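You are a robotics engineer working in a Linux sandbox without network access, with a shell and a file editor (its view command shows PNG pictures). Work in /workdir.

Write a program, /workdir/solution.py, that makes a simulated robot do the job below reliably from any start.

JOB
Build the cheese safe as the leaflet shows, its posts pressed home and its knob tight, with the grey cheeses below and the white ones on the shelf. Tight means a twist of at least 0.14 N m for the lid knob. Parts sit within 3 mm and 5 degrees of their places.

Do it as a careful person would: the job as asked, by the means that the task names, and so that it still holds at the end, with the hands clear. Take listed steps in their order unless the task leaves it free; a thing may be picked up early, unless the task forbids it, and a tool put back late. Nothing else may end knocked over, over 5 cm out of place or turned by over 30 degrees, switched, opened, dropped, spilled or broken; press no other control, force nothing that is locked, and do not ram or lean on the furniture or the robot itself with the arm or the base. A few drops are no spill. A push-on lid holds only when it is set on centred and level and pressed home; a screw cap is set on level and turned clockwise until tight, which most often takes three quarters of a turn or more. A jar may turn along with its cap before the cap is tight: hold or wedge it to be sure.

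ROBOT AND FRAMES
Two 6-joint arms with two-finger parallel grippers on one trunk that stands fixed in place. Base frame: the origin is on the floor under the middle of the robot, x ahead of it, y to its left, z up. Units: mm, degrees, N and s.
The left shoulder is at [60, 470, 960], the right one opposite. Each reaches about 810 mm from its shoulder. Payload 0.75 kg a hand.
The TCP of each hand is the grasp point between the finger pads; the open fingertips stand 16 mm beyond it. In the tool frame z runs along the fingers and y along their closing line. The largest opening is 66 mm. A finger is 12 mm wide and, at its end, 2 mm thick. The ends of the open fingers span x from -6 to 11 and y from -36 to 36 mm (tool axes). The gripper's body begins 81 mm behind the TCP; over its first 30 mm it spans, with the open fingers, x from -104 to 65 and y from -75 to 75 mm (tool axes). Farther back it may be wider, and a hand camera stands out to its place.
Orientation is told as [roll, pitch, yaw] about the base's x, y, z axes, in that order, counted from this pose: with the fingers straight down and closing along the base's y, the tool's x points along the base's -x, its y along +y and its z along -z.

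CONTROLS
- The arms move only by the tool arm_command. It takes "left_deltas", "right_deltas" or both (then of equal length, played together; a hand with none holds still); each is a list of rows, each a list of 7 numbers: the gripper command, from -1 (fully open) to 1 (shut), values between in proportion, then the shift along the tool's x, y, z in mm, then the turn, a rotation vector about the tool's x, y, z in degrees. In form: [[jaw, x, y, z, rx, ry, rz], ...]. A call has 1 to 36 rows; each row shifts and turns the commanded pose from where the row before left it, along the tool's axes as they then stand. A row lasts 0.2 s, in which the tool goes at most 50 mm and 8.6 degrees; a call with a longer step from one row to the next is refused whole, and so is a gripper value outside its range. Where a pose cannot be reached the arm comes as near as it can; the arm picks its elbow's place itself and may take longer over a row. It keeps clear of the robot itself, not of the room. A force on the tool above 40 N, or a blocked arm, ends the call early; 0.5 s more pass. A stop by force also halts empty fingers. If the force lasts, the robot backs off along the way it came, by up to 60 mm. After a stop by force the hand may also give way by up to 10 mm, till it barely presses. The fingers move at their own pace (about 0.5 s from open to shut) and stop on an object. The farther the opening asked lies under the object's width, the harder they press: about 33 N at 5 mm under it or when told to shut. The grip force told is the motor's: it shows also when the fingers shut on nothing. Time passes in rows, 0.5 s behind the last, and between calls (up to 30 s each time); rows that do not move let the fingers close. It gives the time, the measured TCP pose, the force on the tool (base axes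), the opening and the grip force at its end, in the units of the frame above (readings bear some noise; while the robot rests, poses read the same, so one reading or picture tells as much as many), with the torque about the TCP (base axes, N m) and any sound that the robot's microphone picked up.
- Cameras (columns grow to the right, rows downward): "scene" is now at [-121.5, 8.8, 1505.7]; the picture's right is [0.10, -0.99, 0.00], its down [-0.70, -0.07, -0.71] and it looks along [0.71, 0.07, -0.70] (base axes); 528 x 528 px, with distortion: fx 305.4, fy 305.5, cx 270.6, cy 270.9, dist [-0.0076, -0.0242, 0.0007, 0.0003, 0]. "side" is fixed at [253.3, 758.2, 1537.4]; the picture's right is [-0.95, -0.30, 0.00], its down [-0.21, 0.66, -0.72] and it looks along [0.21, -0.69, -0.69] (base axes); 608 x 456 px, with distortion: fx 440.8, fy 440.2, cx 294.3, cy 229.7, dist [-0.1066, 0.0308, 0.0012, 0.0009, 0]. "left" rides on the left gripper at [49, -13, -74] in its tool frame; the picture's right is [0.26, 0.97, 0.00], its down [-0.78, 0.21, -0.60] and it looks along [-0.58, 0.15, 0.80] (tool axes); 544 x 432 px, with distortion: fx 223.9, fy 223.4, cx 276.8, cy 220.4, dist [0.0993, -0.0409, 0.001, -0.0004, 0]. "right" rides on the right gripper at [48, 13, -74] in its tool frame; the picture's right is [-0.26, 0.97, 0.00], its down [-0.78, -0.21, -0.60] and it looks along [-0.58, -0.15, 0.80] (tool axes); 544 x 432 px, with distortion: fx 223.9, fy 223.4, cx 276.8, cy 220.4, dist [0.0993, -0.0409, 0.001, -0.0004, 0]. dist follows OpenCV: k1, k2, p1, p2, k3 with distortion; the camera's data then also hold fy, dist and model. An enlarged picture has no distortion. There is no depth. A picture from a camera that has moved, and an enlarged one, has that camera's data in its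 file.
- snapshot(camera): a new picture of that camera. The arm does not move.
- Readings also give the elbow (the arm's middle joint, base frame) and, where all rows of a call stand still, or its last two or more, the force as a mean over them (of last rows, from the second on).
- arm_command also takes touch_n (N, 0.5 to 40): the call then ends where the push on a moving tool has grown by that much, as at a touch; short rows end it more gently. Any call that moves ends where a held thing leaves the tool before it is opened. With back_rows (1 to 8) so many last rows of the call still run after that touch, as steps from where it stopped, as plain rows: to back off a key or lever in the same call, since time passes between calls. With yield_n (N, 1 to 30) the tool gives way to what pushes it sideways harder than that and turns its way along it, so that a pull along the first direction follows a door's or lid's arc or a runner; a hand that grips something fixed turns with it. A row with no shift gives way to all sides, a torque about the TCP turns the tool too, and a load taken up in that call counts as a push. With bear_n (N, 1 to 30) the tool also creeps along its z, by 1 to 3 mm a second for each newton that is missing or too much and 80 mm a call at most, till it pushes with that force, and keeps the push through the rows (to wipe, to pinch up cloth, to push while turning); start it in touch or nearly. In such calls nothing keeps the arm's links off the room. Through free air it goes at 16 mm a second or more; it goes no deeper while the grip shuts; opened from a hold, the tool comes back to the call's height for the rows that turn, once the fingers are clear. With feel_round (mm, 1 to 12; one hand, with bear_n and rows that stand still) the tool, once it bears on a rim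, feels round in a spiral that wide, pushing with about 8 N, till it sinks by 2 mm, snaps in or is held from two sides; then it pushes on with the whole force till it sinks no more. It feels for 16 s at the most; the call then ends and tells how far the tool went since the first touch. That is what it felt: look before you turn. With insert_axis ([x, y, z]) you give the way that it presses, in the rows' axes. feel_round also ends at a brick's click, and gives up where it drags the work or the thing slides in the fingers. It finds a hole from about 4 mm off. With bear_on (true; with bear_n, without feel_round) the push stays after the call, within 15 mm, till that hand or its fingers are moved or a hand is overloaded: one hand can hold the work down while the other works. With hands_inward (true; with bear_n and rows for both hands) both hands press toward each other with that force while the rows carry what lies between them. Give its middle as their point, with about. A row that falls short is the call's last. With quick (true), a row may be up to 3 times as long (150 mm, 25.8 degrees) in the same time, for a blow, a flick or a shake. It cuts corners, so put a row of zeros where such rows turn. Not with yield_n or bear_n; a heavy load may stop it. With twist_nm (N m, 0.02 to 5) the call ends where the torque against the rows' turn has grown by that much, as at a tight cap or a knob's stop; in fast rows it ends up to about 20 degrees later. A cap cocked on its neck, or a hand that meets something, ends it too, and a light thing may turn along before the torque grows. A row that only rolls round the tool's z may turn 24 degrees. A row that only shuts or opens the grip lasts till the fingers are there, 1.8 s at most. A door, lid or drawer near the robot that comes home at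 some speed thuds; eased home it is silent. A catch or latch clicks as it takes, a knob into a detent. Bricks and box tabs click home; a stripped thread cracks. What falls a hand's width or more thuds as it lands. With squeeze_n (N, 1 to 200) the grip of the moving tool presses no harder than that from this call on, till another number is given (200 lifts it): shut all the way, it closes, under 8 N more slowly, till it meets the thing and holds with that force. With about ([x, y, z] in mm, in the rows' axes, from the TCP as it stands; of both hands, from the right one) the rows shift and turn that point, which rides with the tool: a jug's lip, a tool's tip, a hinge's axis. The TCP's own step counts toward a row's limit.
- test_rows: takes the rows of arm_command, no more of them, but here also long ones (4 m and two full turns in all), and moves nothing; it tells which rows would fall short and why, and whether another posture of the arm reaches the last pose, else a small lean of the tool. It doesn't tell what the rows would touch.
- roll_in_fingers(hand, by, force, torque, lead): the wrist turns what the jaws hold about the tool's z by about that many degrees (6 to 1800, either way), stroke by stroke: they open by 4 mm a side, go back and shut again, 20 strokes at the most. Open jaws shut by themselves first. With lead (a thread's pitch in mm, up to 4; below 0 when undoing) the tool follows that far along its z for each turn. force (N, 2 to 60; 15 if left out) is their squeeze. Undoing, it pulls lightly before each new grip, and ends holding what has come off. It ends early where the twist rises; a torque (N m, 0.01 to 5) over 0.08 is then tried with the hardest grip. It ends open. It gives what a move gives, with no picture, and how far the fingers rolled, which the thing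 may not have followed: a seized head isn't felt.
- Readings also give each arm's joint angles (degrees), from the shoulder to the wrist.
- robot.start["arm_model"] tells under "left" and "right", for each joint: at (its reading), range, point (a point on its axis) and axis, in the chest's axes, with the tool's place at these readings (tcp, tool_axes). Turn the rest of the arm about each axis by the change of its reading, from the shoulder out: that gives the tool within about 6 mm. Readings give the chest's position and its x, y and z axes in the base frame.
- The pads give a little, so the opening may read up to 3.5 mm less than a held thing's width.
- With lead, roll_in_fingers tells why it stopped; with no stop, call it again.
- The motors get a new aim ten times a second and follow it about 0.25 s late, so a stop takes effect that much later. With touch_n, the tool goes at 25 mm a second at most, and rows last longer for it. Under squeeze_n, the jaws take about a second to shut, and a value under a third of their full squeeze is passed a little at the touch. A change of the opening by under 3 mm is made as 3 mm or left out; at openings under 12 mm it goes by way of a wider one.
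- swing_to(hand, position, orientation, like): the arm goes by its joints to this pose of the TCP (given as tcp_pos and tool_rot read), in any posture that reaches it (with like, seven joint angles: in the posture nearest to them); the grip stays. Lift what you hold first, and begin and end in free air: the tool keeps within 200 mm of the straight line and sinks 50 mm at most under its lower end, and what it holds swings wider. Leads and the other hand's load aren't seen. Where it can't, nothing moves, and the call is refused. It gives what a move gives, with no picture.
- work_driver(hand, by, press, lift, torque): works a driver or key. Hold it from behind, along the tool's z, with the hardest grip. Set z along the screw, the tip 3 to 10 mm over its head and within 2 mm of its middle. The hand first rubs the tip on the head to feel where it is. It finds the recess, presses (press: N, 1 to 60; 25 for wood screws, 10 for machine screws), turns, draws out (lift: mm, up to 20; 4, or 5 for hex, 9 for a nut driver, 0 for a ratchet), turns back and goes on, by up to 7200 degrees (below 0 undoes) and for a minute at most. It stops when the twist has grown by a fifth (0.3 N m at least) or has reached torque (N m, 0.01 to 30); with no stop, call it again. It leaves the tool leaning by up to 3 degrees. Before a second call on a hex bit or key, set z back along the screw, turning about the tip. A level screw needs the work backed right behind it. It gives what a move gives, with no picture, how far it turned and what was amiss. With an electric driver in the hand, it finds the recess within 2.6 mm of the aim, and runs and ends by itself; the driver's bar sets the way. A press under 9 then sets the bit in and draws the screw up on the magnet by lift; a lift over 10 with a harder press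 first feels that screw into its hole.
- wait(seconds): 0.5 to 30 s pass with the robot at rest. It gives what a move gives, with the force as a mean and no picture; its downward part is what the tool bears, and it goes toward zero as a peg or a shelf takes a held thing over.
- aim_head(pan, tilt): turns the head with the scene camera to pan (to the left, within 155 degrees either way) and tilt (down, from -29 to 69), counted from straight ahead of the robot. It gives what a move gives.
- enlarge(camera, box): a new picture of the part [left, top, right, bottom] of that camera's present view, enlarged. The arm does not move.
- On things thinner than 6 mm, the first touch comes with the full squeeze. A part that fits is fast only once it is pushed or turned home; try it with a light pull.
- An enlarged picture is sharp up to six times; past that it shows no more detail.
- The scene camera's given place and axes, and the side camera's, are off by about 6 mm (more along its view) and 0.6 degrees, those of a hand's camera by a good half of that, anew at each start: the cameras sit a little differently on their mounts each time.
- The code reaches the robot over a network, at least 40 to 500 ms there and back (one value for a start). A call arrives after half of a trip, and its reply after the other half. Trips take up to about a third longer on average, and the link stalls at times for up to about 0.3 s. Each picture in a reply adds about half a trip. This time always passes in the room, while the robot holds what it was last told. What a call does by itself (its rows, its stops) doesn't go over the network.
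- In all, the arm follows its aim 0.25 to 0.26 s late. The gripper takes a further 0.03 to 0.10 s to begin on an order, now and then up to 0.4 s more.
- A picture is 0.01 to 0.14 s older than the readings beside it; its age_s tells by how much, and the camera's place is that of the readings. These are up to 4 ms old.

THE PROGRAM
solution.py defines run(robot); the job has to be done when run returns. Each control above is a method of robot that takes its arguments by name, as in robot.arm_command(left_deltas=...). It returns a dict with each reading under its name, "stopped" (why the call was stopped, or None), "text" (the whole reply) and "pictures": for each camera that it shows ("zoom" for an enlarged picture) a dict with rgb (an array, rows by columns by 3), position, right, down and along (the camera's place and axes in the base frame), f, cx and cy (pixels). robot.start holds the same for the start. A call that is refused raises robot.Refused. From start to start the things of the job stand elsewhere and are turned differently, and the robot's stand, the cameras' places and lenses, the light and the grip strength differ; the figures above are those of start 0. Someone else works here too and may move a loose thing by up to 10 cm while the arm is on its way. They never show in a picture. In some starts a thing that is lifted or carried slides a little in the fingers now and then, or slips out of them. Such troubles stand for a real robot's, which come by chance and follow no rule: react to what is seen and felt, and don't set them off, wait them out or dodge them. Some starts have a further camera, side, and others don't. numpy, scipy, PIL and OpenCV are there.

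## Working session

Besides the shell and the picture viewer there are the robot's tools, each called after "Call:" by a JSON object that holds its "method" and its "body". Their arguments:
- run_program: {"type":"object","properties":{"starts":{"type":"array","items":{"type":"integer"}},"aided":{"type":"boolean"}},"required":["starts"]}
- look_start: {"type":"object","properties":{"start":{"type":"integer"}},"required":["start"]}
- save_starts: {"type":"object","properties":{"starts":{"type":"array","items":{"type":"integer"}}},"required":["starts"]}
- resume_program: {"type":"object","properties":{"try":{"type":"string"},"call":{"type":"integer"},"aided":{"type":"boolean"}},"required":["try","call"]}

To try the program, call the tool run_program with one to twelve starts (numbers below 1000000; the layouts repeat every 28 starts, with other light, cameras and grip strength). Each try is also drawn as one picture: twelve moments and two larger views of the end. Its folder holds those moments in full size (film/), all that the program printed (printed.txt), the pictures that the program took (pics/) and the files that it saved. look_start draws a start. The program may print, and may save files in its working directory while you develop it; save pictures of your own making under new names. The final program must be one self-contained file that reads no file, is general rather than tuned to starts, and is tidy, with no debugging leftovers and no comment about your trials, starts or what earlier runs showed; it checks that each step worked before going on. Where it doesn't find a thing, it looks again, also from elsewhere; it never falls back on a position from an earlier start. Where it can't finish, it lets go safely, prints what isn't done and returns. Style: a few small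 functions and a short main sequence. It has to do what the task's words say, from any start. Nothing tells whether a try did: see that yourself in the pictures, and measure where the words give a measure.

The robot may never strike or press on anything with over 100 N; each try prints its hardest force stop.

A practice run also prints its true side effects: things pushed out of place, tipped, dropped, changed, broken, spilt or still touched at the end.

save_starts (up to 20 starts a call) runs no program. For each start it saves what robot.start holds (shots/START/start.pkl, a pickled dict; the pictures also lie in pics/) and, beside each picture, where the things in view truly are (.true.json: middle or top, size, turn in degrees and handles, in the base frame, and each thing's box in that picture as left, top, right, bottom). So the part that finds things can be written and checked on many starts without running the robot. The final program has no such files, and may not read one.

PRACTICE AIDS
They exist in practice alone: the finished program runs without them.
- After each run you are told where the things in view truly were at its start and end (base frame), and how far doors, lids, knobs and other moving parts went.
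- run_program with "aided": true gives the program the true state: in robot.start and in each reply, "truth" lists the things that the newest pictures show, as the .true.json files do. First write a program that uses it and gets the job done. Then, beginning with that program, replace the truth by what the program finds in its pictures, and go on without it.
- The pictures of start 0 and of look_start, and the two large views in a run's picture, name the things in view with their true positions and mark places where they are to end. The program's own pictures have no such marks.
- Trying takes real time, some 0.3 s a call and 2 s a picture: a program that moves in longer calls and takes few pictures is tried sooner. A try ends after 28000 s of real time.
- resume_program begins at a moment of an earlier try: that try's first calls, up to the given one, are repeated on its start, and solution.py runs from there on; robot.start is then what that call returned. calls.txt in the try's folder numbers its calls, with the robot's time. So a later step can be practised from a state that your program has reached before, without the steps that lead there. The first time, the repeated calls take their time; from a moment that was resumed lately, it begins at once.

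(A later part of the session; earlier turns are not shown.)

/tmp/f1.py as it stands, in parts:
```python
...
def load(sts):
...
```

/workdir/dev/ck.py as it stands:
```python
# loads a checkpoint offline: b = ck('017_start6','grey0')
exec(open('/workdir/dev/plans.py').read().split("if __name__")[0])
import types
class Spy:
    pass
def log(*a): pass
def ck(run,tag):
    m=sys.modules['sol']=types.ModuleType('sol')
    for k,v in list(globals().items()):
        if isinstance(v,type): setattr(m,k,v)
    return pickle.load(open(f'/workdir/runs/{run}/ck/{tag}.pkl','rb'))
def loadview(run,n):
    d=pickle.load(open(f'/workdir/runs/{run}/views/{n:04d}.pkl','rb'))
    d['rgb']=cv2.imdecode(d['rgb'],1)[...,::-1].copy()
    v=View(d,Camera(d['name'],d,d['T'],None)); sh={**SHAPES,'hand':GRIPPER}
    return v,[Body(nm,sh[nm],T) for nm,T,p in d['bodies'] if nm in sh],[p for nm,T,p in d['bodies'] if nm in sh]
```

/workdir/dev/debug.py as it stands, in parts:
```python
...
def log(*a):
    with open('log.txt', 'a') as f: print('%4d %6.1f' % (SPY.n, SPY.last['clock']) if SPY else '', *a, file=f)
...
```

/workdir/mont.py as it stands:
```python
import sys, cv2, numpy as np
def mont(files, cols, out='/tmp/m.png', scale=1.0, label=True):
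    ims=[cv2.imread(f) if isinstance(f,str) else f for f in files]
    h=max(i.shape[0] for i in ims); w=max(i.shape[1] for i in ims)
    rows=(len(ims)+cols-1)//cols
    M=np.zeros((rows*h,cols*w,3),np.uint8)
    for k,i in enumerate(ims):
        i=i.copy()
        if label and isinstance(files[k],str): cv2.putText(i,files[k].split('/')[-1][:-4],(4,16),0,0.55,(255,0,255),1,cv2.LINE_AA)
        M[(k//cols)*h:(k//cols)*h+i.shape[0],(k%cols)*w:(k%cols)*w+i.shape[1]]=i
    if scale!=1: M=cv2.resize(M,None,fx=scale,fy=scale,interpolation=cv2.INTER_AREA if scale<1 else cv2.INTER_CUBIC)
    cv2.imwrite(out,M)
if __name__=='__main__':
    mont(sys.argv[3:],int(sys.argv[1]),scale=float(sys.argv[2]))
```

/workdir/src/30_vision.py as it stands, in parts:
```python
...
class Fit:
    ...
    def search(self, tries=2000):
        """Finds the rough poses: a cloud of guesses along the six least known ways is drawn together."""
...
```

```bash
cd /workdir; awk '/STEP 15/,0' runs/023_start48/log.txt | cut -c1-230 | head -70
```

```text
 812 1518.5 STEP 15 lid
 812 1518.5 > choose
 812 1518.5 PLAN lid left final cost 2.5 grip [-6.77  3.91 32.3 ] tilt 28 roll 180 head -29 -23 spare 149 45 slide 0
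 814 1535.5   move r 28 at [ 409.4 -689.4 1135.1] err [-1.23 -0.32 -0.05] [-0.2  -0.06 -0.56] F [-0.5  0.5 -0.3] op 16.3  
 814 1535.5 > grasp
 815 1543.4   move l 17 at [564.1 581.  889.3] err [0.9  1.16 1.13] [ 0.32 -0.27  0.32] F [-3.3 -0.6  0.2] op 27.0  
 816 1543.4   fit ['l221'] lid:125/0.52 | hand(9.8,2.3) lid(0.7,0.0) | chi 48
 817 1545.9   move l 4 at [567.7 578.4 854.1] err [0.63 0.22 2.31] [ 0.08 -0.17 -0.19] F [-2.6 -1.4 -0.3] op 27.0  
 818 1545.9   fit ['l221'] lid:146/0.56 | hand(3.8,0.6) | chi 34
 819 1548.4   move l 4 at [571.3 577.6 815.6] err [0.15 1.59 0.18] [ 0.16  0.01 -0.09] F [-2.4 -1.4  1.2] op 27.0  
 820 1549.6   move l 1 at [570.5 576.2 820.1] err [-0.63  0.17  4.75] [ 0.35 -0.41  0.1 ] F [ 3.1  2.1 -1.2] op 27.0  
 821 1550.9   move l 1 at [571.5 576.6 815.2] err [ 0.32  0.5  -0.21] [ 0.4  -0.1  -0.15] F [-2.6 -1.   0.8] op 27.0  
 822 1550.9   fit ['l221'] lid:114/0.59 | hand(3.9,0.1) | chi 41
 823 1553.0 TROUBLE the lid is not where it was @ miss<grasp<take<mount
 823 1553.0 > withdraw
 825 1556.8   move l 7 at [563.8 579.5 897.8] err [ 0.83 -1.09  6.08] [ 0.31 -0.38 -0.15] F [-0.2  0.5 -1.8] op 10.0  {'free': False}
 825 1556.8 > withdraw
 827 1565.9   move l 18 at [ 413.   686.  1143.3] err [ 2.39 -3.06  8.18] [ 0.67 -0.97 -0.25] F [ 0.7  0.9 -0.1] op 10.0  
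 831 1565.9   fit ['s877'] lid:116/0.74 | lid(0.8,0.6) | chi 1
 831 1565.9 > choose
 831 1565.9 PLAN lid left final cost 2.5 grip [-7.34  2.67 32.3 ] tilt 28 roll 180 head -20 -13 spare 161 37 slide 0
 831 1565.9 > grasp
 833 1578.8   move l 19 at [560.5 578.6 885.6] err [-0.87 -0.46 -2.91] [-0.19  0.34  0.4 ] F [-0.7  0.2  0.8] op 26.0  
 834 1578.8   fit ['l221'] lid:119/0.49 | hand(1.4,0.1) lid(0.6,0.6) | chi 3
 835 1581.1   move l 3 at [564.9 578.  851.7] err [-0.71  0.78 -0.8 ] [-0.14  0.24 -0.06] F [0.  0.3 0.1] op 26.0  
 836 1581.1   fit ['l221'] lid:146/0.45 | hand(1.2,0.3) lid(0.6,0.5) | chi 12
 837 1583.3   move l 4 at [569.6 576.3 816. ] err [-0.61  0.3   0.36] [0.28 0.09 0.4 ] F [0.8 0.2 1. ] op 26.0  
 838 1583.3   fit ['l221'] lid:71/0.54 | hand(1.6,0.1) | chi 12
 838 1583.3   fit ['l221'] lid:79/0.71 | hand(1.7,0.3) lid(8.4,0.9) | chi 37
 839 1585.4 TROUBLE the lid is not where it was @ miss<grasp<take<mount
 839 1585.4 > withdraw
 841 1588.9   move l 5 at [547.1 585.3 858.3] err [0.44 1.95 3.03] [ 0.3  -0.2   0.15] F [ 2.8  0.9 -1.4] op 10.0  {'free': False}
 841 1588.9 > withdraw
 843 1598.0   move l 18 at [ 410.9  687.2 1138.3] err [ 0.24 -1.88  3.19] [ 0.19 -0.17 -0.47] F [ 0.8 -0.4 -1.9] op 10.0  
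 847 1598.0   fit ['s877'] lid:118/0.72 | lid(4.2,1.5) | chi 19
 847 1598.0 > choose
 847 1598.0 PLAN lid left final cost 2.5 grip [-6.77  3.91 32.3 ] tilt 28 roll 180 head -27 -23 spare 157 46 slide 0
 847 1598.0 > grasp
 848 1609.0   move l 17 at [556.9 582.3 891.1] err [ 0.08  0.04 -0.13] [-0.4   0.31  0.17] F [ 0.1 -0.9  0.1] op 26.0  
 849 1609.0   fit ['l221'] lid:136/0.54 | hand(3.7,0.6) lid(1.4,0.2) | chi 18
 850 1611.3   move l 3 at [561.5 579.6 854.2] err [-0.41 -0.92 -0.11] [-0.17  0.13  0.35] F [ 0.2 -0.3  0.8] op 26.0  
 851 1611.3   fit ['l221'] lid:149/0.52 | hand(2.2,0.1) lid(0.8,0.1) | chi 21
 852 1613.6   move l 4 at [564.4 578.8 816.8] err [-2.18  0.1  -0.66] [-0.21  0.43  0.06] F [-2.7 -1.2  1.2] op 26.0  
 853 1614.7   move l 1 at [566.  578.3 816.8] err [-0.59 -0.37 -0.58] [-0.22  0.21  0.01] F [-2.5 -0.6  0.3] op 26.0  
 854 1614.7   fit ['l221'] lid:103/0.61 | hand(1.7,0.1) lid(0.3,0.5) | chi 18
 855 1616.7 TROUBLE the lid is not where it was @ miss<grasp<take<mount
 855 1616.7 > withdraw
 857 1620.6   move l 7 at [559.8 585.9 892.9] err [-0.23  3.56  1.78] [ 0.61 -0.18  0.05] F [ 0.2  0.1 -1.7] op 10.0  {'free': False}
 857 1620.6 > withdraw
 858 1628.4   move l 17 at [ 411.5  688.5 1138.4] err [ 0.89 -0.63  3.28] [ 0.28  0.05 -0.54] F [ 1.1 -0.5 -0.5] op 10.0  
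 862 1628.4   fit ['s877'] lid:116/0.72 | lid(1.2,0.8) | chi 2
 862 1628.4 > choose
 862 1628.4 PLAN lid left final cost 2.5 grip [-7.34  2.67 32.3 ] tilt 28 roll 180 head -17 -13 spare 165 38 slide 0
 862 1628.4 > grasp
 864 1641.2   move l 19 at [558.8 579.8 890.7] err [ 0.83  0.15 -0.06] [ 0.02 -0.11  0.05] F [0.  0.1 1.1] op 26.0  
 865 1641.2   fit ['l221'] lid:113/0.44 | hand(1.1,0.3) lid(0.2,0.3) | chi 3
 866 1643.5   move l 3 at [562.5 580.  853.8] err [-0.03  1.75 -0.64] [0.03 0.05 0.48] F [0.1 0.3 0.5] op 26.0  
 867 1643.5   fit ['l221'] lid:145/0.48 | hand(2.1,0.2) lid(0.9,0.2) | chi 21
 868 1645.8   move l 4 at [565.4 577.  816. ] err [-2.12 -0.14 -1.32] [0.07 0.04 0.03] F [-2.4 -0.3  1. ] op 26.0  
 869 1647.0   move l 1 at [567.1 578.1 817. ] err [-0.36  0.93 -0.39] [0.26 0.32 0.07] F [-3.2 -1.3  0.3] op 26.0  
 870 1647.0   fit ['l221'] lid:70/0.60 | hand(1.8,0.1) lid(0.3,0.4) | chi 17
 870 1647.0   fit ['l221'] lid:71/0.69 | hand(0.7,0.1) lid(5.4,0.2) | chi 9
 870 1647.0   fit ['l221'] lid:66/0.70 | lid(7.0,0.2) | chi 1
 871 1649.2 TROUBLE the lid is not where it was @ miss<grasp<take<mount
 871 1649.2 > withdraw
 873 1653.0   move l 7 at [559.7 584.7 891.9] err [0.18 3.37 2.13] [ 0.46 -0.12  0.18] F [-0.6 -0.4 -1.8] op 10.0  {'free': False}
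 873 1653.0 > withdraw
 875 1662.5   move l 19 at [ 411.7  688.7 1138.3] err [ 1.04 -0.43  3.19] [ 0.14 -0.56 -0.13] F [ 0.8 -0.4 -0.9] op 10.0  
 879 1662.5   fit ['s877'] lid:117/0.73 | lid(5.5,0.3) | chi 3
 879 1662.5 > choose
```

```bash
cd /workdir; for s in 28 29 33 34 38 40 46 47 48 50 54; do echo == $s; grep FOUND runs/023_start$s/log.txt | head -13 | python3 -c "
import sys,re,numpy as np
for l in sys.stdin:
    m=re.search(r'FOUND (.*?) \(array\((\[.*?\])\), (-?\d+), (\d+)\) (.*)',l)
    if not m: print(l.strip()); continue
    p=np.array(eval(m[2])); t=eval(m[5])
    if t:
        d=min(np.linalg.norm((np.array(x)-p)[:2]) for x in t)
        if d>14: print(l.strip())
"; done; python3 - <<'E'
import pickle,cv2,numpy as np
ims=[]
for s in (48,34,37):
    d=pickle.load(open(f'/workdir/runs/023_start{s}/pano/0009.pkl','rb')); ims.append(cv2.imdecode(d['rgb'],1))
cv2.imwrite('/tmp/m.png',np.vstack(ims))
E
```

```text
== 28
10   20.5 FOUND end panel (array([ 612., -148.,  785.]), 0, 4) [[596.0, 300.0, 848.0], [596.0, -140.0, 848.0]]
10   20.5 FOUND end panel (array([610., 294., 785.]), 1, 3) [[596.0, 300.0, 848.0], [596.0, -140.0, 848.0]]
== 29
== 33
== 34
10   20.9 FOUND lid (array([607., 529., 778.]), -1, 0) [[459.0, -396.0, 797.0]]
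10   20.9 FOUND shelf (array([492., 355., 778.]), 0, 0) [[475.0, 345.0, 805.0]]
10   20.9 FOUND long panel (array([681., 236., 778.]), -1, 1) [[665.0, 230.0, 848.0], [665.0, -270.0, 848.0]]
10   20.9 FOUND end panel (array([610., 206., 778.]), -1, 2) [[596.0, 200.0, 848.0], [596.0, -240.0, 848.0]]
10   20.9 FOUND white cheese (array([424., 141., 778.]), 0, 0) [[412.0, 133.0, 800.0], [510.0, 235.0, 800.0]]
10   20.9 FOUND grey cheese (array([457., 246., 778.]), 0, 0) [[510.0, 150.0, 800.0], [443.0, 237.0, 800.0]]
10   20.9 FOUND white cheese (array([525., 243., 778.]), 0, 0) [[412.0, 133.0, 800.0], [510.0, 235.0, 800.0]]
== 38
== 40
== 46
9   19.1 FOUND lid (array([ 468., -254.,  789.]), -2, 0) [[465.0, -271.0, 797.0]]
9   19.1 FOUND shelf (array([483., 508., 789.]), 0, 0) [[475.0, 495.0, 805.0]]
9   19.1 FOUND end panel (array([612., 364., 790.]), 0, 4) [[596.0, 350.0, 848.0], [596.0, -90.0, 848.0]]
9   19.1 FOUND end panel (array([609., -78., 790.]), -1, 4) [[596.0, 350.0, 848.0], [596.0, -90.0, 848.0]]
== 47
== 48
10   21.2 FOUND lid (array([586., 574., 781.]), 0, 0) [[445.0, -359.0, 797.0]]
== 50
== 54
```

View /tmp/m.png

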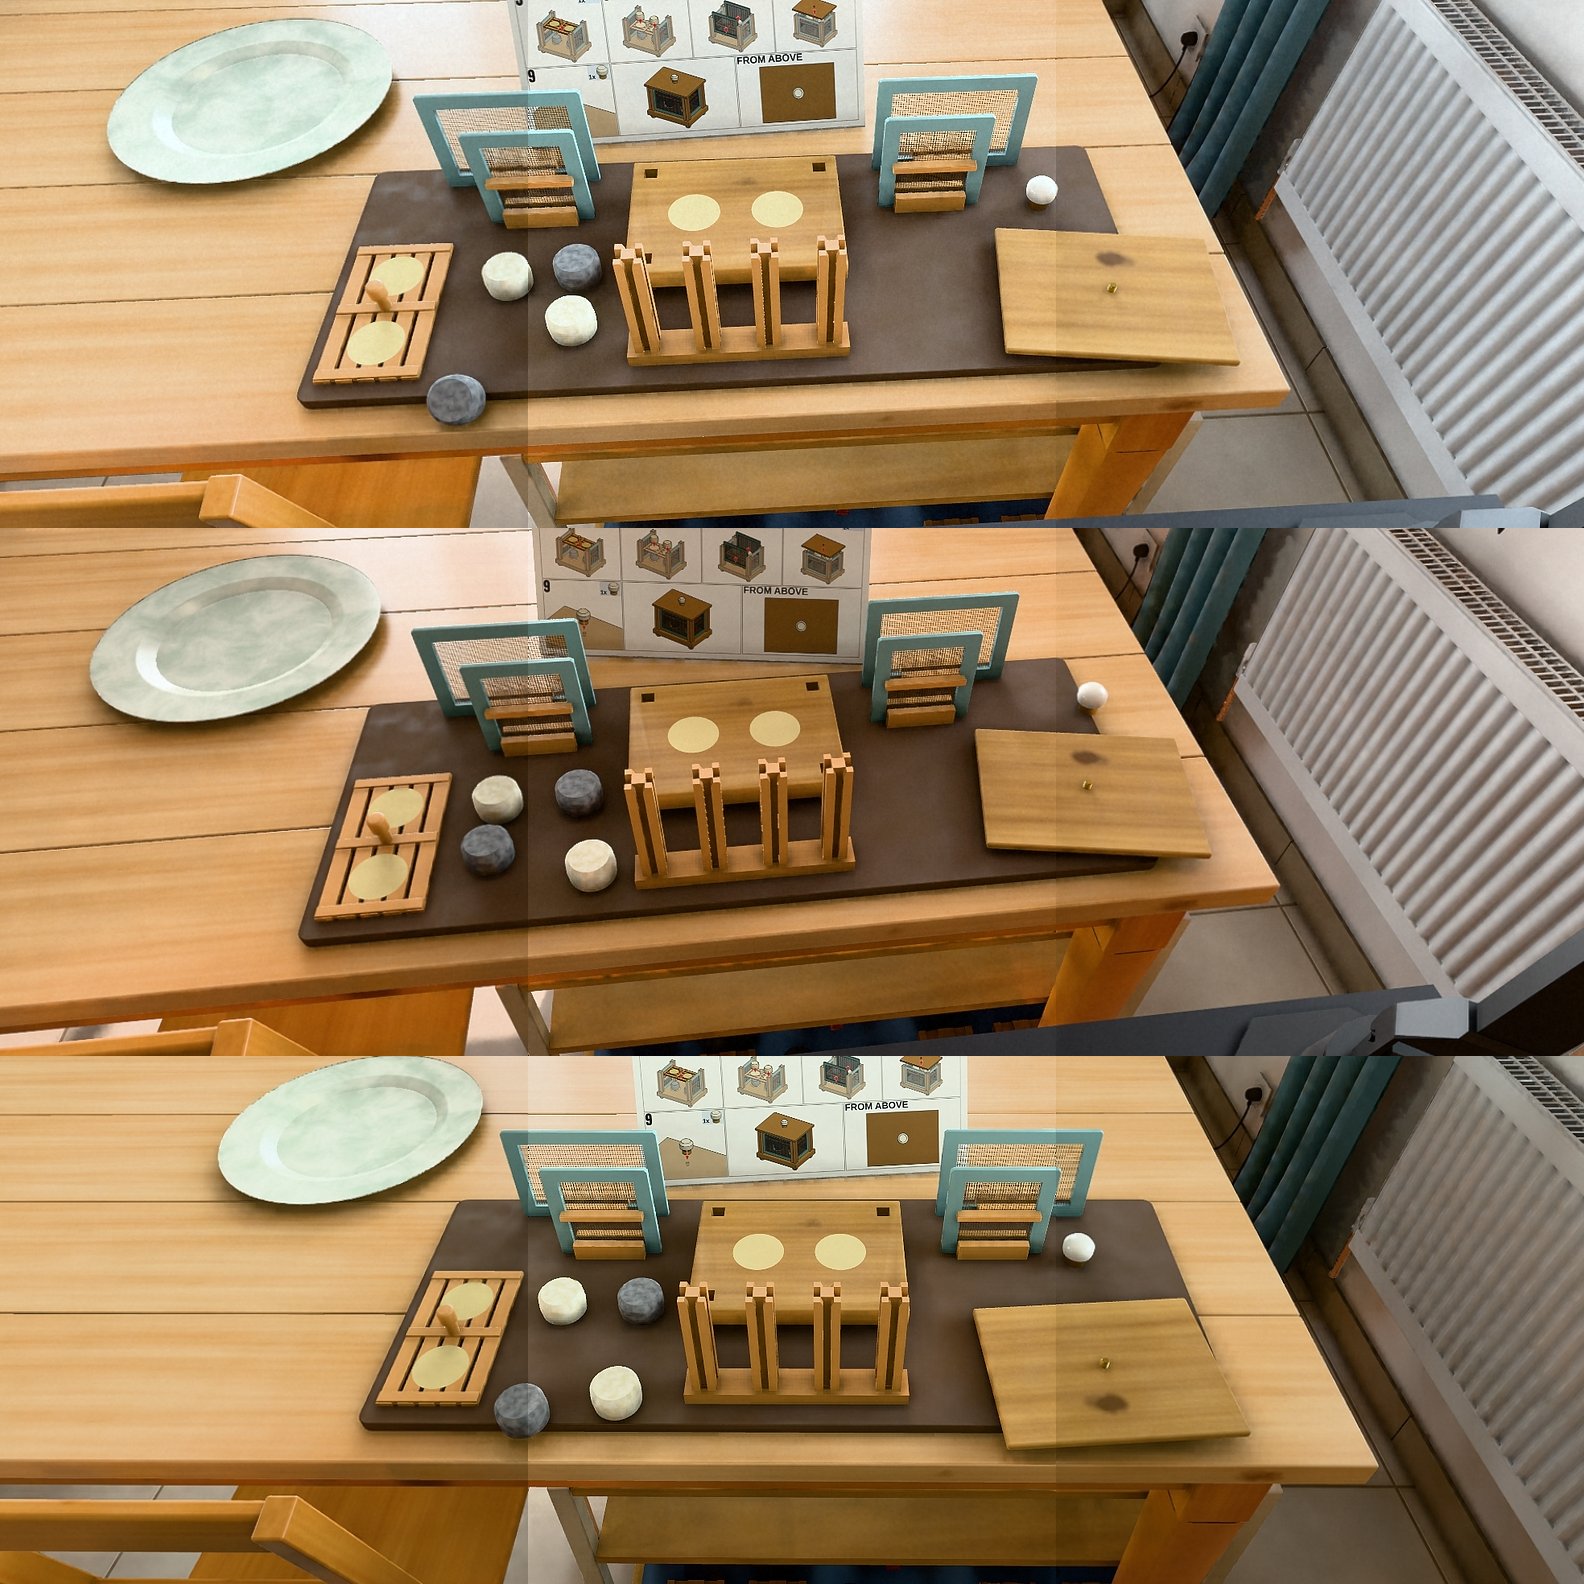

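```bash
cd /workdir; cat /tmp/t.py; cat dev/world.py; cat mk.sh; cat dev/vis.py | head -12; ls pano; tail -3 runs/023_start37/printed.txt; free -g
```

```text
exec(open('/workdir/dev/ck.py').read())
def loadpano(f,cam=None):
    d=pickle.load(open(f,'rb')); d['rgb']=cv2.imdecode(d['rgb'],1)[...,::-1].copy()
    return d
_support=support
for f in sys.argv[1:]:
    d=loadpano(f); b=Bench(FakeRobot(0)); b.head.local=d['T']
    for a in b.arms: a.stand_at(a.chain.tool(PARK))
    v=View(d,b.eye); lookouts=lambda bench: iter([v]); t=time.time()
    try: survey(b)
    except Trouble as e: print(e)
    out=[]
    for th in b.things:
        tr=[x for x in d['truth'] if NAMES.get(x['name'])==th.name]
        if tr:
            e=min((th.centre-x['centre'] for x in tr),key=np.linalg.norm)
            if th.name=='base': e0=e.copy(); e0[2]-=8.5
            out.append('%s %s %.0f'%(th.name[:2],','.join('%.0f'%x for x in e-e0),lean_of(th.pose)))
    print(f[-18:-10],e0.round(),'%.0fs'%(time.time()-t),' | '.join(out))
exec(open('/workdir/dev/vis.py').read())
def unjpg(p):
    p={k:(np.array(v,float) if isinstance(v,list) else v) for k,v in p.items()}; p['rgb']=cv2.imdecode(p['rgb'],1)[...,::-1].copy(); return p
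#!/bin/bash
# mk.sh [appendix files]: builds solution.py
cd /workdir; cat src/*.py "$@" > solution.py; python3 -c "exec(open('solution.py').read())"
import json,glob,sys,time,pickle
for _f in sorted(glob.glob('/workdir/src/*.py')):
    exec(compile(open(_f).read(),_f,'exec'))
np.set_printoptions(precision=2,suppress=True,linewidth=200)
sys.path.insert(0,'/workdir')
from mont import mont
def loadpic(f):
    d=json.load(open(f[:-4]+'.json')); d={k:(np.array(v,float) if isinstance(v,list) else v) for k,v in d.items()}
    d['rgb']=cv2.imread(f)[...,::-1].copy(); return undist(d)
def undist(d):
    d=dict(d)
    if 'dist' in d:
016_start0_moved207.pkl
016_start0_start.pkl
016_start1_start.pkl
016_start22_start.pkl
016_start2_moved184.pkl
016_start2_start.pkl
016_start3_start.pkl
016_start4_start.pkl
016_start6_start.pkl
016_start7_start.pkl
               total        used        free      shared  buff/cache   available
Mem:               3           0           3           0           0           3
Swap:              0           0           0
```

```bash
cd /workdir; /usr/bin/time -v python3 /tmp/t.py runs/023_start37/pano/0009.pkl 2>&1 | egrep -v "^\s" ; /usr/bin/time -v python3 /tmp/t.py runs/023_start37/pano/0009.pkl 2>&1 | egrep "Maximum res|User time"; ls -la --time-style=full-iso runs/023_start37 runs/023_start37/pano runs/023_start48/pano runs/023_start48/ck | head -50
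```

```text
bash: line 355: /usr/bin/time: No such file or directory
runs/023_start37:
total 1064
drwxr-xr-x  5 agent agent   4096 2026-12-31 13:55:16.262073637 +0000 .
drwxr-xr-x 54 agent agent   4096 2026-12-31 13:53:10.798068345 +0000 ..
-rw-r--r--  1 agent agent    188 1970-01-01 00:00:00.000000000 +0000 calls.txt
drwxr-xr-x  2 agent agent   4096 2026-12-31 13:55:16.054073628 +0000 film
-rw-r--r--  1 agent agent 970618 1970-01-01 00:00:00.000000000 +0000 film.png
-rw-r--r--  1 agent agent    396 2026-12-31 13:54:28.561118120 +0000 log.txt
drwxr-xr-x  2 agent agent   4096 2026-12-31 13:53:12.750068427 +0000 pano
drwxr-xr-x  2 agent agent   4096 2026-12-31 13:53:12.397373384 +0000 pics
-rw-r--r--  1 agent agent      0 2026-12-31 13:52:51.555698247 +0000 printed.txt
-rw-r--r--  1 agent agent  89165 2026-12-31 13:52:51.226267361 +0000 solution.py

runs/023_start37/pano:
total 1088
drwxr-xr-x 2 agent agent    4096 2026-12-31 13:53:12.750068427 +0000 .
drwxr-xr-x 5 agent agent    4096 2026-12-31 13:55:16.262073637 +0000 ..
-rw-r--r-- 1 agent agent 1104265 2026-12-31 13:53:12.770068428 +0000 0009.pkl

runs/023_start48/ck:
total 20884
drwxr-xr-x 2 agent agent    4096 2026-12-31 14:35:00.315564745 +0000 .
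drwxr-xr-x 8 agent agent    4096 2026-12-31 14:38:41.670183529 +0000 ..
-rw-r--r-- 1 agent agent 1418953 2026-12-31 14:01:39.052668872 +0000 0.pkl
-rw-r--r-- 1 agent agent 1423570 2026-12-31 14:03:40.268371862 +0000 1.pkl
-rw-r--r-- 1 agent agent 1423615 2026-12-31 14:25:18.466366685 +0000 10.pkl
-rw-r--r-- 1 agent agent 1423619 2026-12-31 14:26:57.615238542 +0000 11.pkl
-rw-r--r-- 1 agent agent 1423616 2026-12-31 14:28:58.394158927 +0000 12.pkl
-rw-r--r-- 1 agent agent 1423625 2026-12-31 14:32:10.422586619 +0000 13.pkl
-rw-r--r-- 1 agent agent 1423631 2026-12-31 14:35:00.317007796 +0000 14.pkl
-rw-r--r-- 1 agent agent 1423578 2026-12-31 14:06:23.351576018 +0000 2.pkl
-rw-r--r-- 1 agent agent 1423583 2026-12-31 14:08:16.730266073 +0000 3.pkl
-rw-r--r-- 1 agent agent 1423592 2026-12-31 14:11:12.892444194 +0000 4.pkl
-rw-r--r-- 1 agent agent 1423589 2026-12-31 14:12:18.594418107 +0000 5.pkl
-rw-r--r-- 1 agent agent 1423589 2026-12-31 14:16:23.064540166 +0000 6.pkl
-rw-r--r-- 1 agent agent 1423595 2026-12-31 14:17:43.081142438 +0000 7.pkl
-rw-r--r-- 1 agent agent 1423602 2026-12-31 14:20:14.287421509 +0000 8.pkl
-rw-r--r-- 1 agent agent 1423604 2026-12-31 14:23:11.574144299 +0000 9.pkl

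runs/023_start48/pano:
total 11820
drwxr-xr-x 2 agent agent    4096 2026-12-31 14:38:01.634181840 +0000 .
drwxr-xr-x 8 agent agent    4096 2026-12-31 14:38:41.670183529 +0000 ..
-rw-r--r-- 1 agent agent 1362479 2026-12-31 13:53:09.581410240 +0000 0009.pkl
-rw-r--r-- 1 agent agent 1352933 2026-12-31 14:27:24.981383205 +0000 0647.pkl
-rw-r--r-- 1 agent agent 1336463 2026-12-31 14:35:32.997751332 +0000 0830.pkl
-rw-r--r-- 1 agent agent 1336829 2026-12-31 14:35:56.496684949 +0000 0846.pkl
-rw-r--r-- 1 agent agent 1336245 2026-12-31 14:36:20.426859495 +0000 0861.pkl
-rw-r--r-- 1 agent agent 1336366 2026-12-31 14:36:45.906014070 +0000 0878.pkl
-rw-r--r-- 1 agent agent 1336807 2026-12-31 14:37:10.783032343 +0000 0895.pkl
```

```bash
cd /workdir; cat > dev/lg.sh <<'E'
#!/bin/bash
# lg.sh run from to [grep -v pattern]
awk -v a=$2 -v b=$3 '$1>=a && $1<=b' /workdir/runs/$1/log.txt | sed -e 's/\[ */[/g; s/ *\]/]/g; s/  */ /g; s/np.float64//g' | cut -d' ' -f2,4- | egrep -v "${4:-XXXX}" | cut -c1-${W:-200}
E
chmod +x dev/lg.sh; grep -n "STEP 13" runs/023_start29/log.txt; dev/lg.sh 023_start29 555 612 | awk '/STEP 13/,0'
```

```text
850: 563 1152.1 STEP 13 long panel
563 STEP 13 long panel
563 > choose
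563 PLAN long panel left final cost 9.1 grip [0. 7.56 119.9] tilt 60 roll 180 head -82 -90 spare 22 57 slide 10
565 move r 31 at [408.2 -688. 1129.2] err [-2.39 1.1 -5.92] [0.56 0.58 0.05] F [0.2 0.2 -2.4] op 65.8 
565 > grasp
567 move l 30 at [664.3 388.1 953.3] err [4.49 0.09 3.36] [-0.07 0.14 -0.1] F [-3.8 -0.5 -0.1] op 26.3 
568 fit ['l221'] base:46/0.91 lid:4/0.50 shelf:28/0.64 post:44/0.73 post:70/0.87 post:55/0.95 post:134/0.90 long :122/0.94 end p:32/0.81 long :17/0.76 end p:93/0.78 white:14/0.93 knob:6/0.33 | hand(1.
569 move l 3 at [662.9 387.5 930.3] err [2.91 -0.55 2.87] [-0.14 0.35 0.12] F [7.3 0.8 -0.3] op 26.3 
570 fit ['l221'] base:48/0.85 lid:5/0.40 shelf:20/0.65 post:21/0.62 post:58/0.91 post:47/0.96 post:177/0.93 long :148/0.99 end p:18/0.94 long :14/0.86 end p:77/0.75 white:5/1.00 | | chi 2
571 move l 3 at [663.3 387.7 903.8] err [3.35 -0.38 -1.14] [-0.05 0.56 0.53] F [-2.2 -0.2 1.7] op 26.3 
572 move l 1 at [664.5 387.7 908.4] err [4.56 -0.35 3.42] [0.01 0.19 0.2] F [6.3 0.1 -1.5] op 26.3 
573 move l 1 at [664.4 387.7 907.5] err [4.4 -0.28 2.6] [0.14 -0.16 0.53] F [8. 0.5 -0.5] op 26.3 
574 move l 1 at [663.8 387.9 908.7] err [3.89 -0.09 3.8] [0.15 -0.21 0.51] F [6.3 1.3 -1.8] op 26.3 
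575 fit ['l221'] base:54/0.80 shelf:10/0.50 post:43/0.88 post:34/0.97 post:179/0.98 long :171/0.98 end p:14/1.00 long :9/0.67 end p:60/0.73 | | chi 2
577 move l 3 at [661.5 388.3 950.6] err [1.71 0.94 8.59] [0.27 -0.08 -0.23] F [-0.8 0.7 -2.5] op 4.7 {'free': False}
578 fit ['l221'] base:50/0.86 lid:5/0.60 shelf:28/0.61 post:41/0.90 post:71/0.90 post:48/0.96 post:145/0.94 end p:24/0.83 long :15/0.80 end p:92/0.77 white:15/0.93 | | chi 1
578 fit ['l221'] long :88/0.86 | long (14.4,8.0) | chi 17
578 > put_in
579 move l 32 at [579.2 138.5 1105.3] err [3.47 -0.71 12.33] [-0.8 -1.77 -0.02] F [0.4 -0.4 1.3] op 4.7 
581 move r 49 at [374. 75.3 1114.8] err [0.96 -1.24 1.16] [-0.1 -0.42 -0.17] F [-0.9 -3.1 -0.1] op 65.8 
581 > line_up
584 fit ['l221'] lid:40/0.93 shelf:48/0.77 post:21/0.33 post:10/0.30 end p:23/0.83 long :49/0.73 end p:18/0.56 knob:11/0.55 | hand(4.3,0.5) | chi 6
584 fit ['s1630'] shelf:21/0.62 post:11/0.64 post:83/0.78 white:10/0.90 end p:79/0.73 | | chi 5
584 fit ['r512'] post:21/0.86 post:66/0.79 end p:10/1.00 end p:25/0.80 | hand(1.2,0.4) | chi 2
584 fit ['l221', 's1630', 'r512'] long :527/0.63 | hand(3.2,0.7) hand(1.8,0.5) long (12.9,4.7) | chi 40
584 fit ['l221', 's1630', 'r512'] long :527/0.65 | hand(3.1,0.8) hand(1.7,0.5) long (13.3,4.7) | chi 19
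584 fit ['l221', 's1630', 'r512'] long :527/0.63 | hand(3.2,0.7) hand(1.8,0.5) long (12.9,4.7) | chi 40
585 move l 2 at [579.3 137.1 1094.9] err [3.27 3.18 6.46] [-0.47 -0.85 0.4] F [6.7 -1.3 3.] op 4.7 
586 move l 1 at [578.2 136.8 1095.] err [2.17 2.86 6.54] [-0.38 -1.07 0.54] F [5. -1.9 2.9] op 4.7 
587 move l 1 at [575.3 135.5 1096.1] err [-0.73 1.57 7.67] [-0.12 -0.07 -0.19] F [-2.2 2.3 0.8] op 4.7 
588 move l 1 at [576. 134.6 1096.4] err [-0.11 0.7 7.98] [-0.69 -1.01 -0.15] F [6. -0.2 4.4] op 4.7 
591 fit ['l221'] base:4/0.25 lid:38/0.89 shelf:31/0.61 post:19/0.32 end p:16/0.75 white:5/0.80 long :54/0.72 end p:14/0.64 grey :4/0.75 knob:9/0.33 | | chi 1
591 fit ['s1630'] shelf:20/0.75 post:11/0.73 post:80/0.76 white:9/0.78 end p:79/0.76 | | chi 4
591 fit ['r506'] post:20/0.90 post:64/0.78 end p:8/1.00 end p:26/0.77 | | chi 1
591 fit ['l221', 's1630', 'r506'] long :524/0.67 | hand(0.6,0.1) long (3.8,1.8) | chi 3
591 fit ['l221', 's1630', 'r506'] long :524/0.67 | hand(0.6,0.1) hand(0.7,0.2) long (3.8,1.7) | chi 3
592 move l 1 at [580.2 137.4 1094.5] err [4.04 3.68 5.87] [-0.96 -0.71 0.61] F [2.4 0.5 7.3] op 4.7 
593 move l 1 at [577.5 137.1 1094.4] err [1.3 3.4 5.82] [-1.21 0.53 0.56] F [3.3 1.4 10.6] op 4.7 
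594 move l 1 at [579.3 134.7 1096.1] err [3.1 0.96 7.52] [-0.58 -1.11 0.28] F [-3.8 3.9 1.7] op 4.7 
595 move l 1 at [574. 136.3 1094.9] err [-2.21 2.58 6.35] [0.15 -0.45 -0.53] F [4.7 -0.2 3.6] op 4.7 
598 fit ['l221'] base:4/0.00 lid:22/0.95 shelf:41/0.68 post:19/0.37 end p:17/0.88 white:7/0.57 long :50/0.86 end p:13/0.54 knob:12/0.25 | | chi 0
598 fit ['s1630'] shelf:18/0.78 post:10/0.80 post:73/0.67 white:7/1.00 end p:81/0.77 | | chi 4
598 fit ['r506'] post:18/1.00 post:67/0.76 end p:12/1.00 end p:24/0.92 | | chi 0
598 fit ['l221', 's1630', 'r506'] long :534/0.65 | long (3.3,2.0) | chi 10
598 fit ['l221', 's1630', 'r506'] long :535/0.90 | long (16.0,3.1) | chi 20
599 TEXT arm_command stopped in row 3 (left hand): the held thing left the tool; the commanded pose is now the measured one ['stopped in row 3 (left hand): the held thing left the tool; the commanded 
600 TROUBLE stopped in row 3 (left hand): the held thing left the tool; the commanded pose is now the measured one @ drive<glide<settle<line_up
601 > withdraw
603 move l 5 at [576.4 169.7 1123.7] err [-3.3 -3.98 2.04] [-0.11 0. -0.05] F [1.7 -1.6 -0.6] op 9.9 {'free': False}
603 > withdraw
605 move l 23 at [410.1 684.9 1128.8] err [-0.58 -4.22 -6.37] [-0.28 0.65 -0.5] F [2.3 1.3 2.2] op 9.9 
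607 move r 49 at [407.1 -690. 1123.5] err [-3.55 -0.85 -11.64] [1.34 0.95 -0.48] F [1.8 -1.3 0.9] op 65.8 
611 fit ['s879'] long :80/0.44 | long (8.9,3.4) | chi 23
611 fit ['s879'] long :140/0.36 | long (16.5,3.0) | chi 32
611 > find
611 FOUND long panel None [[580.0, 134.0, 980.0], [665.0, -120.0, 848.0]]
611 > find
611 FOUND long panel None [[580.0, 134.0, 980.0], [665.0, -120.0, 848.0]]
611 > find
611 FOUND long panel None [[580.0, 134.0, 980.0], [665.0, -120.0, 848.0]]
611 > find
611 FOUND long panel None [[580.0, 134.0, 980.0], [665.0, -120.0, 848.0]]
611 > find
611 FOUND long panel None [[580.0, 134.0, 980.0], [665.0, -120.0, 848.0]]
611 > find
611 FOUND long panel None [[580.0, 134.0, 980.0], [665.0, -120.0, 848.0]]
611 > find
611 FOUND long panel None [[580.0, 134.0, 980.0], [665.0, -120.0, 848.0]]
611 > find
611 FOUND long panel None [[580.0, 134.0, 980.0], [665.0, -120.0, 848.0]]
```

```bash
cd /workdir/runs/023_start29; python3 ../../mont.py 3 0.55 ov/0575.jpg ov/0578.jpg ov/0582.jpg ov/0583.jpg ov/0584.jpg ov/0596.jpg ov/0597.jpg ov/0598.jpg film/$(ls film | sed -n 9p)
```

```text
(no output)
```

View /tmp/m.png

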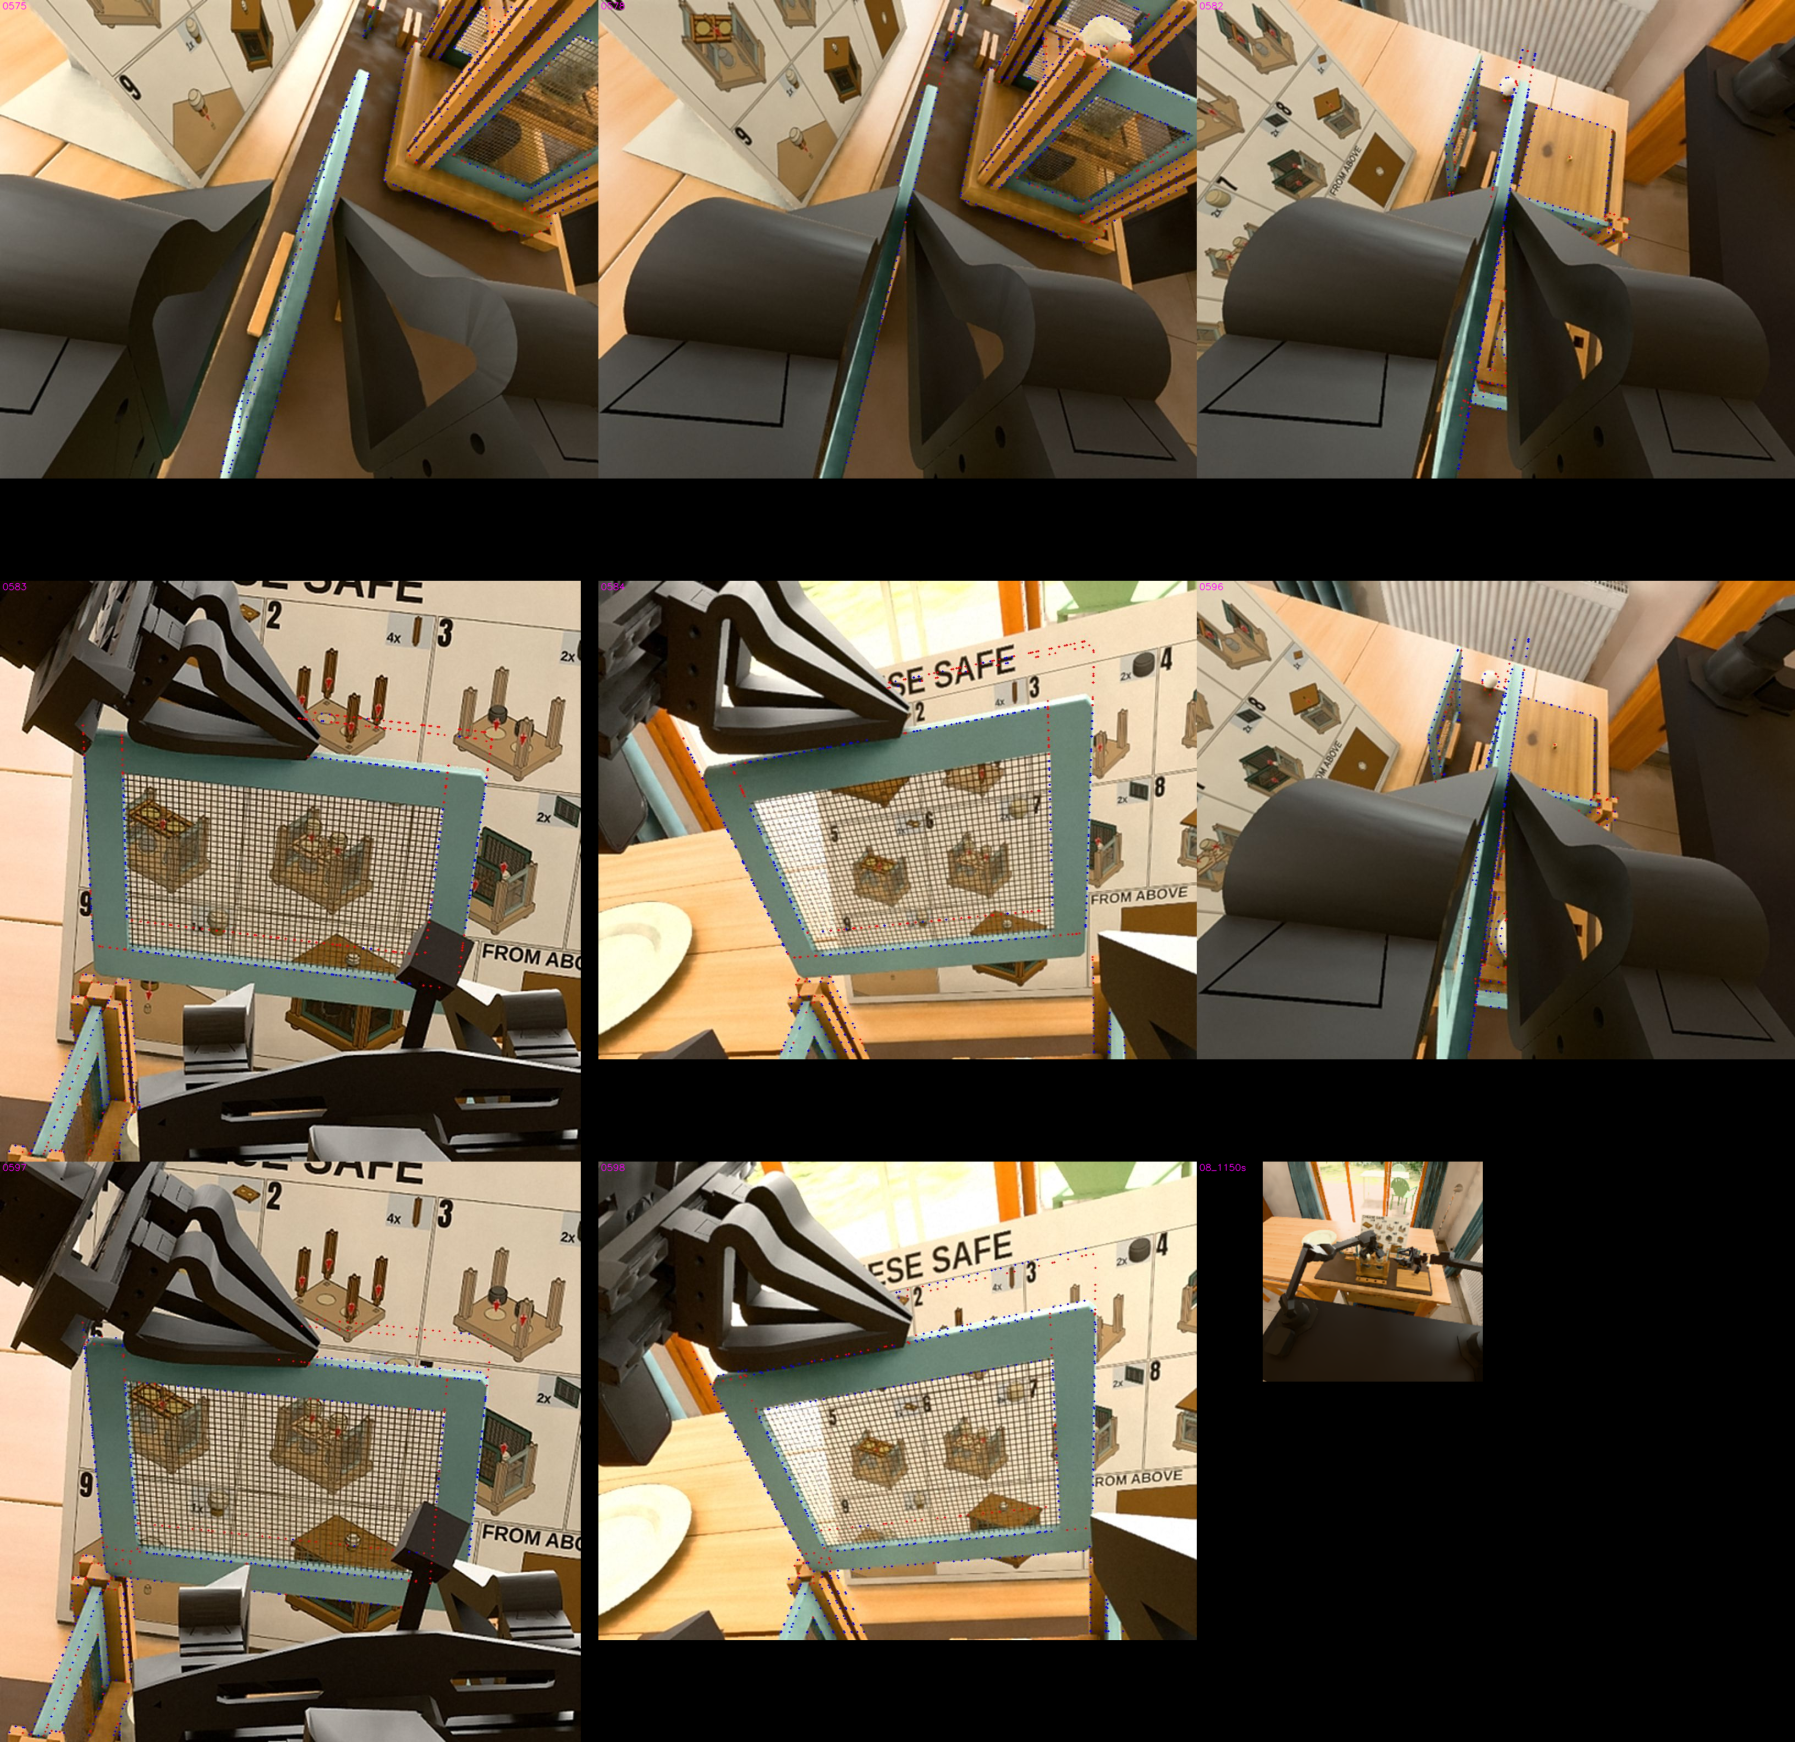

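```bash
cd /workdir; grep -h "STEP\|TROUBLE" runs/023_start34/log.txt | awk '/STEP 13/,/STEP 15/' | cut -c1-170; grep -h "STEP\|TROUBLE" runs/023_start47/log.txt | awk '/STEP 13/,0' | cut -c1-170; W=170 dev/lg.sh 023_start34 812 852 | awk '/STEP 13/,0'
```

```text
 827 1388.2 STEP 13 long panel
 844 1427.6 TROUBLE stopped in row 5 (right hand): the arm was blocked; the commanded pose is now the measured one @ drive<travel<put_in<mount
 848 1433.3 TROUBLE stopped in row 8 (right hand): the arm was blocked; the commanded pose is now the measured one @ drive<travel<put_in<mount
 910 1513.6 TROUBLE the long panel is not seen in the hand @ look<line_up<put_in<mount
 917 1520.7 TROUBLE the long panel is not seen in the hand @ look<line_up<put_in<mount
 957 1564.3 TROUBLE the arm fell short @ drive<glide<sink<lower
1093 1725.5 STEP 14 long panel
1169 1846.2 STEP 15 lid
 590 1281.0 STEP 13 long panel
 651 1407.5 STEP 14 long panel
 668 1457.9 TROUBLE stopped in row 7 (right hand): the arm was blocked; the commanded pose is now the measured one @ drive<travel<put_in<mount
 711 1527.7 STEP 15 lid
 724 1568.6 TROUBLE the lid is not where it was @ miss<grasp<take<mount
 746 1623.9 TROUBLE there is no clear way @ travel<put_in<mount
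 748 1628.0 TROUBLE there is no clear way @ travel<put_in<mount
 818 1740.1 TROUBLE there is no clear way @ travel<put_in<mount
 820 1744.3 TROUBLE there is no clear way @ travel<put_in<mount
 884 1846.0 TROUBLE the lid is not seen in the hand @ look<take<mount<_run_code
 970 2002.6 STEP 16 knob
 985 2050.5 TROUBLE there is no clear way @ travel<put_in<mount
 987 2054.0 TROUBLE there is no clear way @ travel<put_in<mount
1042 2120.6 TROUBLE there is no clear way @ travel<put_in<mount
1044 2124.1 TROUBLE there is no clear way @ travel<put_in<mount
1097 2189.1 TROUBLE there is no clear way @ travel<put_in<mount
1099 2192.7 TROUBLE there is no clear way @ travel<put_in<mount
1157 2299.2 TROUBLE there is no clear way @ travel<put_in<mount
827 STEP 13 long panel
827 > choose
827 PLAN long panel right final cost 12.1 grip [-0. -57.6 118.58] tilt 70 roll 180 head 82 84 spare 19 49 slide 30
829 move l 24 at [410.8 686.5 1132.8] err [0.19 -2.56 -2.34] [-0.45 -0.1 -0.71] F [0.4 -1.3 -1.2] op 65.6 
829 > grasp
831 move r 26 at [669.2 -361. 943.9] err [1.17 -1.78 5.39] [-0.19 -0.91 -0.27] F [0.9 -0.2 0.5] op 24.8 
832 fit ['r221'] base:35/0.74 lid:17/0.59 shelf:16/0.50 post:90/0.88 post:79/0.90 post:26/0.73 post:60/0.83 long :21/0.81 end p:40/0.72 long :83/0.92 end p:74/0.88 white:
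833 move r 3 at [671.6 -343.7 922.2] err [1.69 -0.46 2.26] [-0.05 -0.57 -0.35] F [5.6 -0.5 -0.9] op 24.8 
834 fit ['r221'] base:41/0.73 lid:19/0.53 shelf:11/0.55 post:119/0.89 post:95/0.91 post:22/0.73 post:51/0.88 long :22/0.68 end p:33/0.73 long :92/0.95 end p:85/0.91 | han
835 move r 3 at [672.5 -327.5 903.4] err [0.17 -0.52 1.94] [-0.19 -0.25 -0.35] F [-3.8 0.9 0.3] op 24.8 
836 move r 1 at [671.7 -327. 903.2] err [-0.6 -0. 1.71] [0.07 0.15 -0.02] F [-4.6 -0.3 0.4] op 24.8 
837 move r 1 at [673.6 -327.3 902.3] err [1.31 -0.33 0.83] [-0.19 -0.28 -0.34] F [0.2 -0.6 1.] op 24.8 
838 move r 1 at [672.6 -326.5 902.1] err [0.32 0.48 0.64] [0.03 -0.13 -0.17] F [-1.8 0.3 0.6] op 24.8 
839 fit ['r221'] base:44/0.80 lid:18/0.56 shelf:15/0.60 post:151/0.84 post:82/1.00 post:15/0.93 post:53/0.87 long :17/0.82 end p:15/0.87 long :108/0.90 end p:91/0.92 | | 
841 move r 3 at [668.5 -323.9 905.7] err [-3.57 2.49 -28.66] [-1.25 1.67 0.55] F [9.9 0.3 -11.5] op 6.4 {'free': False}
842 fit ['r221'] base:41/0.83 lid:17/0.59 shelf:13/0.62 post:147/0.86 post:89/0.99 post:17/0.76 post:49/0.90 long :17/0.65 end p:18/0.72 end p:92/0.93 | | chi 1
842 fit ['r221'] long :85/0.95 | long (7.9,6.4) | chi 23
842 > put_in
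843 TEXT arm_command stopped in row 5 (right hand): the arm was blocked; the commanded pose is now the measured one ['stops so far: 1', 'stopped in row 5 (right hand): th
844 TEXT swing_to None ['stops so far: 1'] None
844 TROUBLE stopped in row 5 (right hand): the arm was blocked; the commanded pose is now the measured one @ drive<travel<put_in<mount
845 TEXT arm_command None ['stops so far: 1'] None
845 > withdraw
845 > withdraw
846 TEXT arm_command None ['stops so far: 1'] None
846 move r 3 at [660.4 -320.7 910.] err [-1.74 2.49 -25.26] [-1.11 1.1 0.07] F [10.6 1.2 -12.1] op 8.0 {'free': False}
846 > put_in
847 TEXT arm_command stopped in row 8 (right hand): the arm was blocked; the commanded pose is now the measured one ['stops so far: 2', 'stopped in row 8 (right hand): th
848 TEXT swing_to None ['stops so far: 2'] None
848 TROUBLE stopped in row 8 (right hand): the arm was blocked; the commanded pose is now the measured one @ drive<travel<put_in<mount
849 TEXT arm_command None ['stops so far: 2'] None
849 > withdraw
849 > withdraw
850 TEXT arm_command None ['stops so far: 2'] None
850 move r 3 at [658.4 -312.8 917.4] err [-2.23 2.63 -21.33] [-1.32 0.49 0.52] F [6.8 1.8 -13.] op 8.4 {'free': False}
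850 > put_back
850 > put_in
851 TEXT arm_command None ['stops so far: 2'] None
851 move r 7 at [670.8 -332.6 934.1] err [-0.72 -4.5 0.43] [0.09 -0.06 -0.33] F [-4.7 0.4 -0.2] op 4.8 
851 > line_up
```

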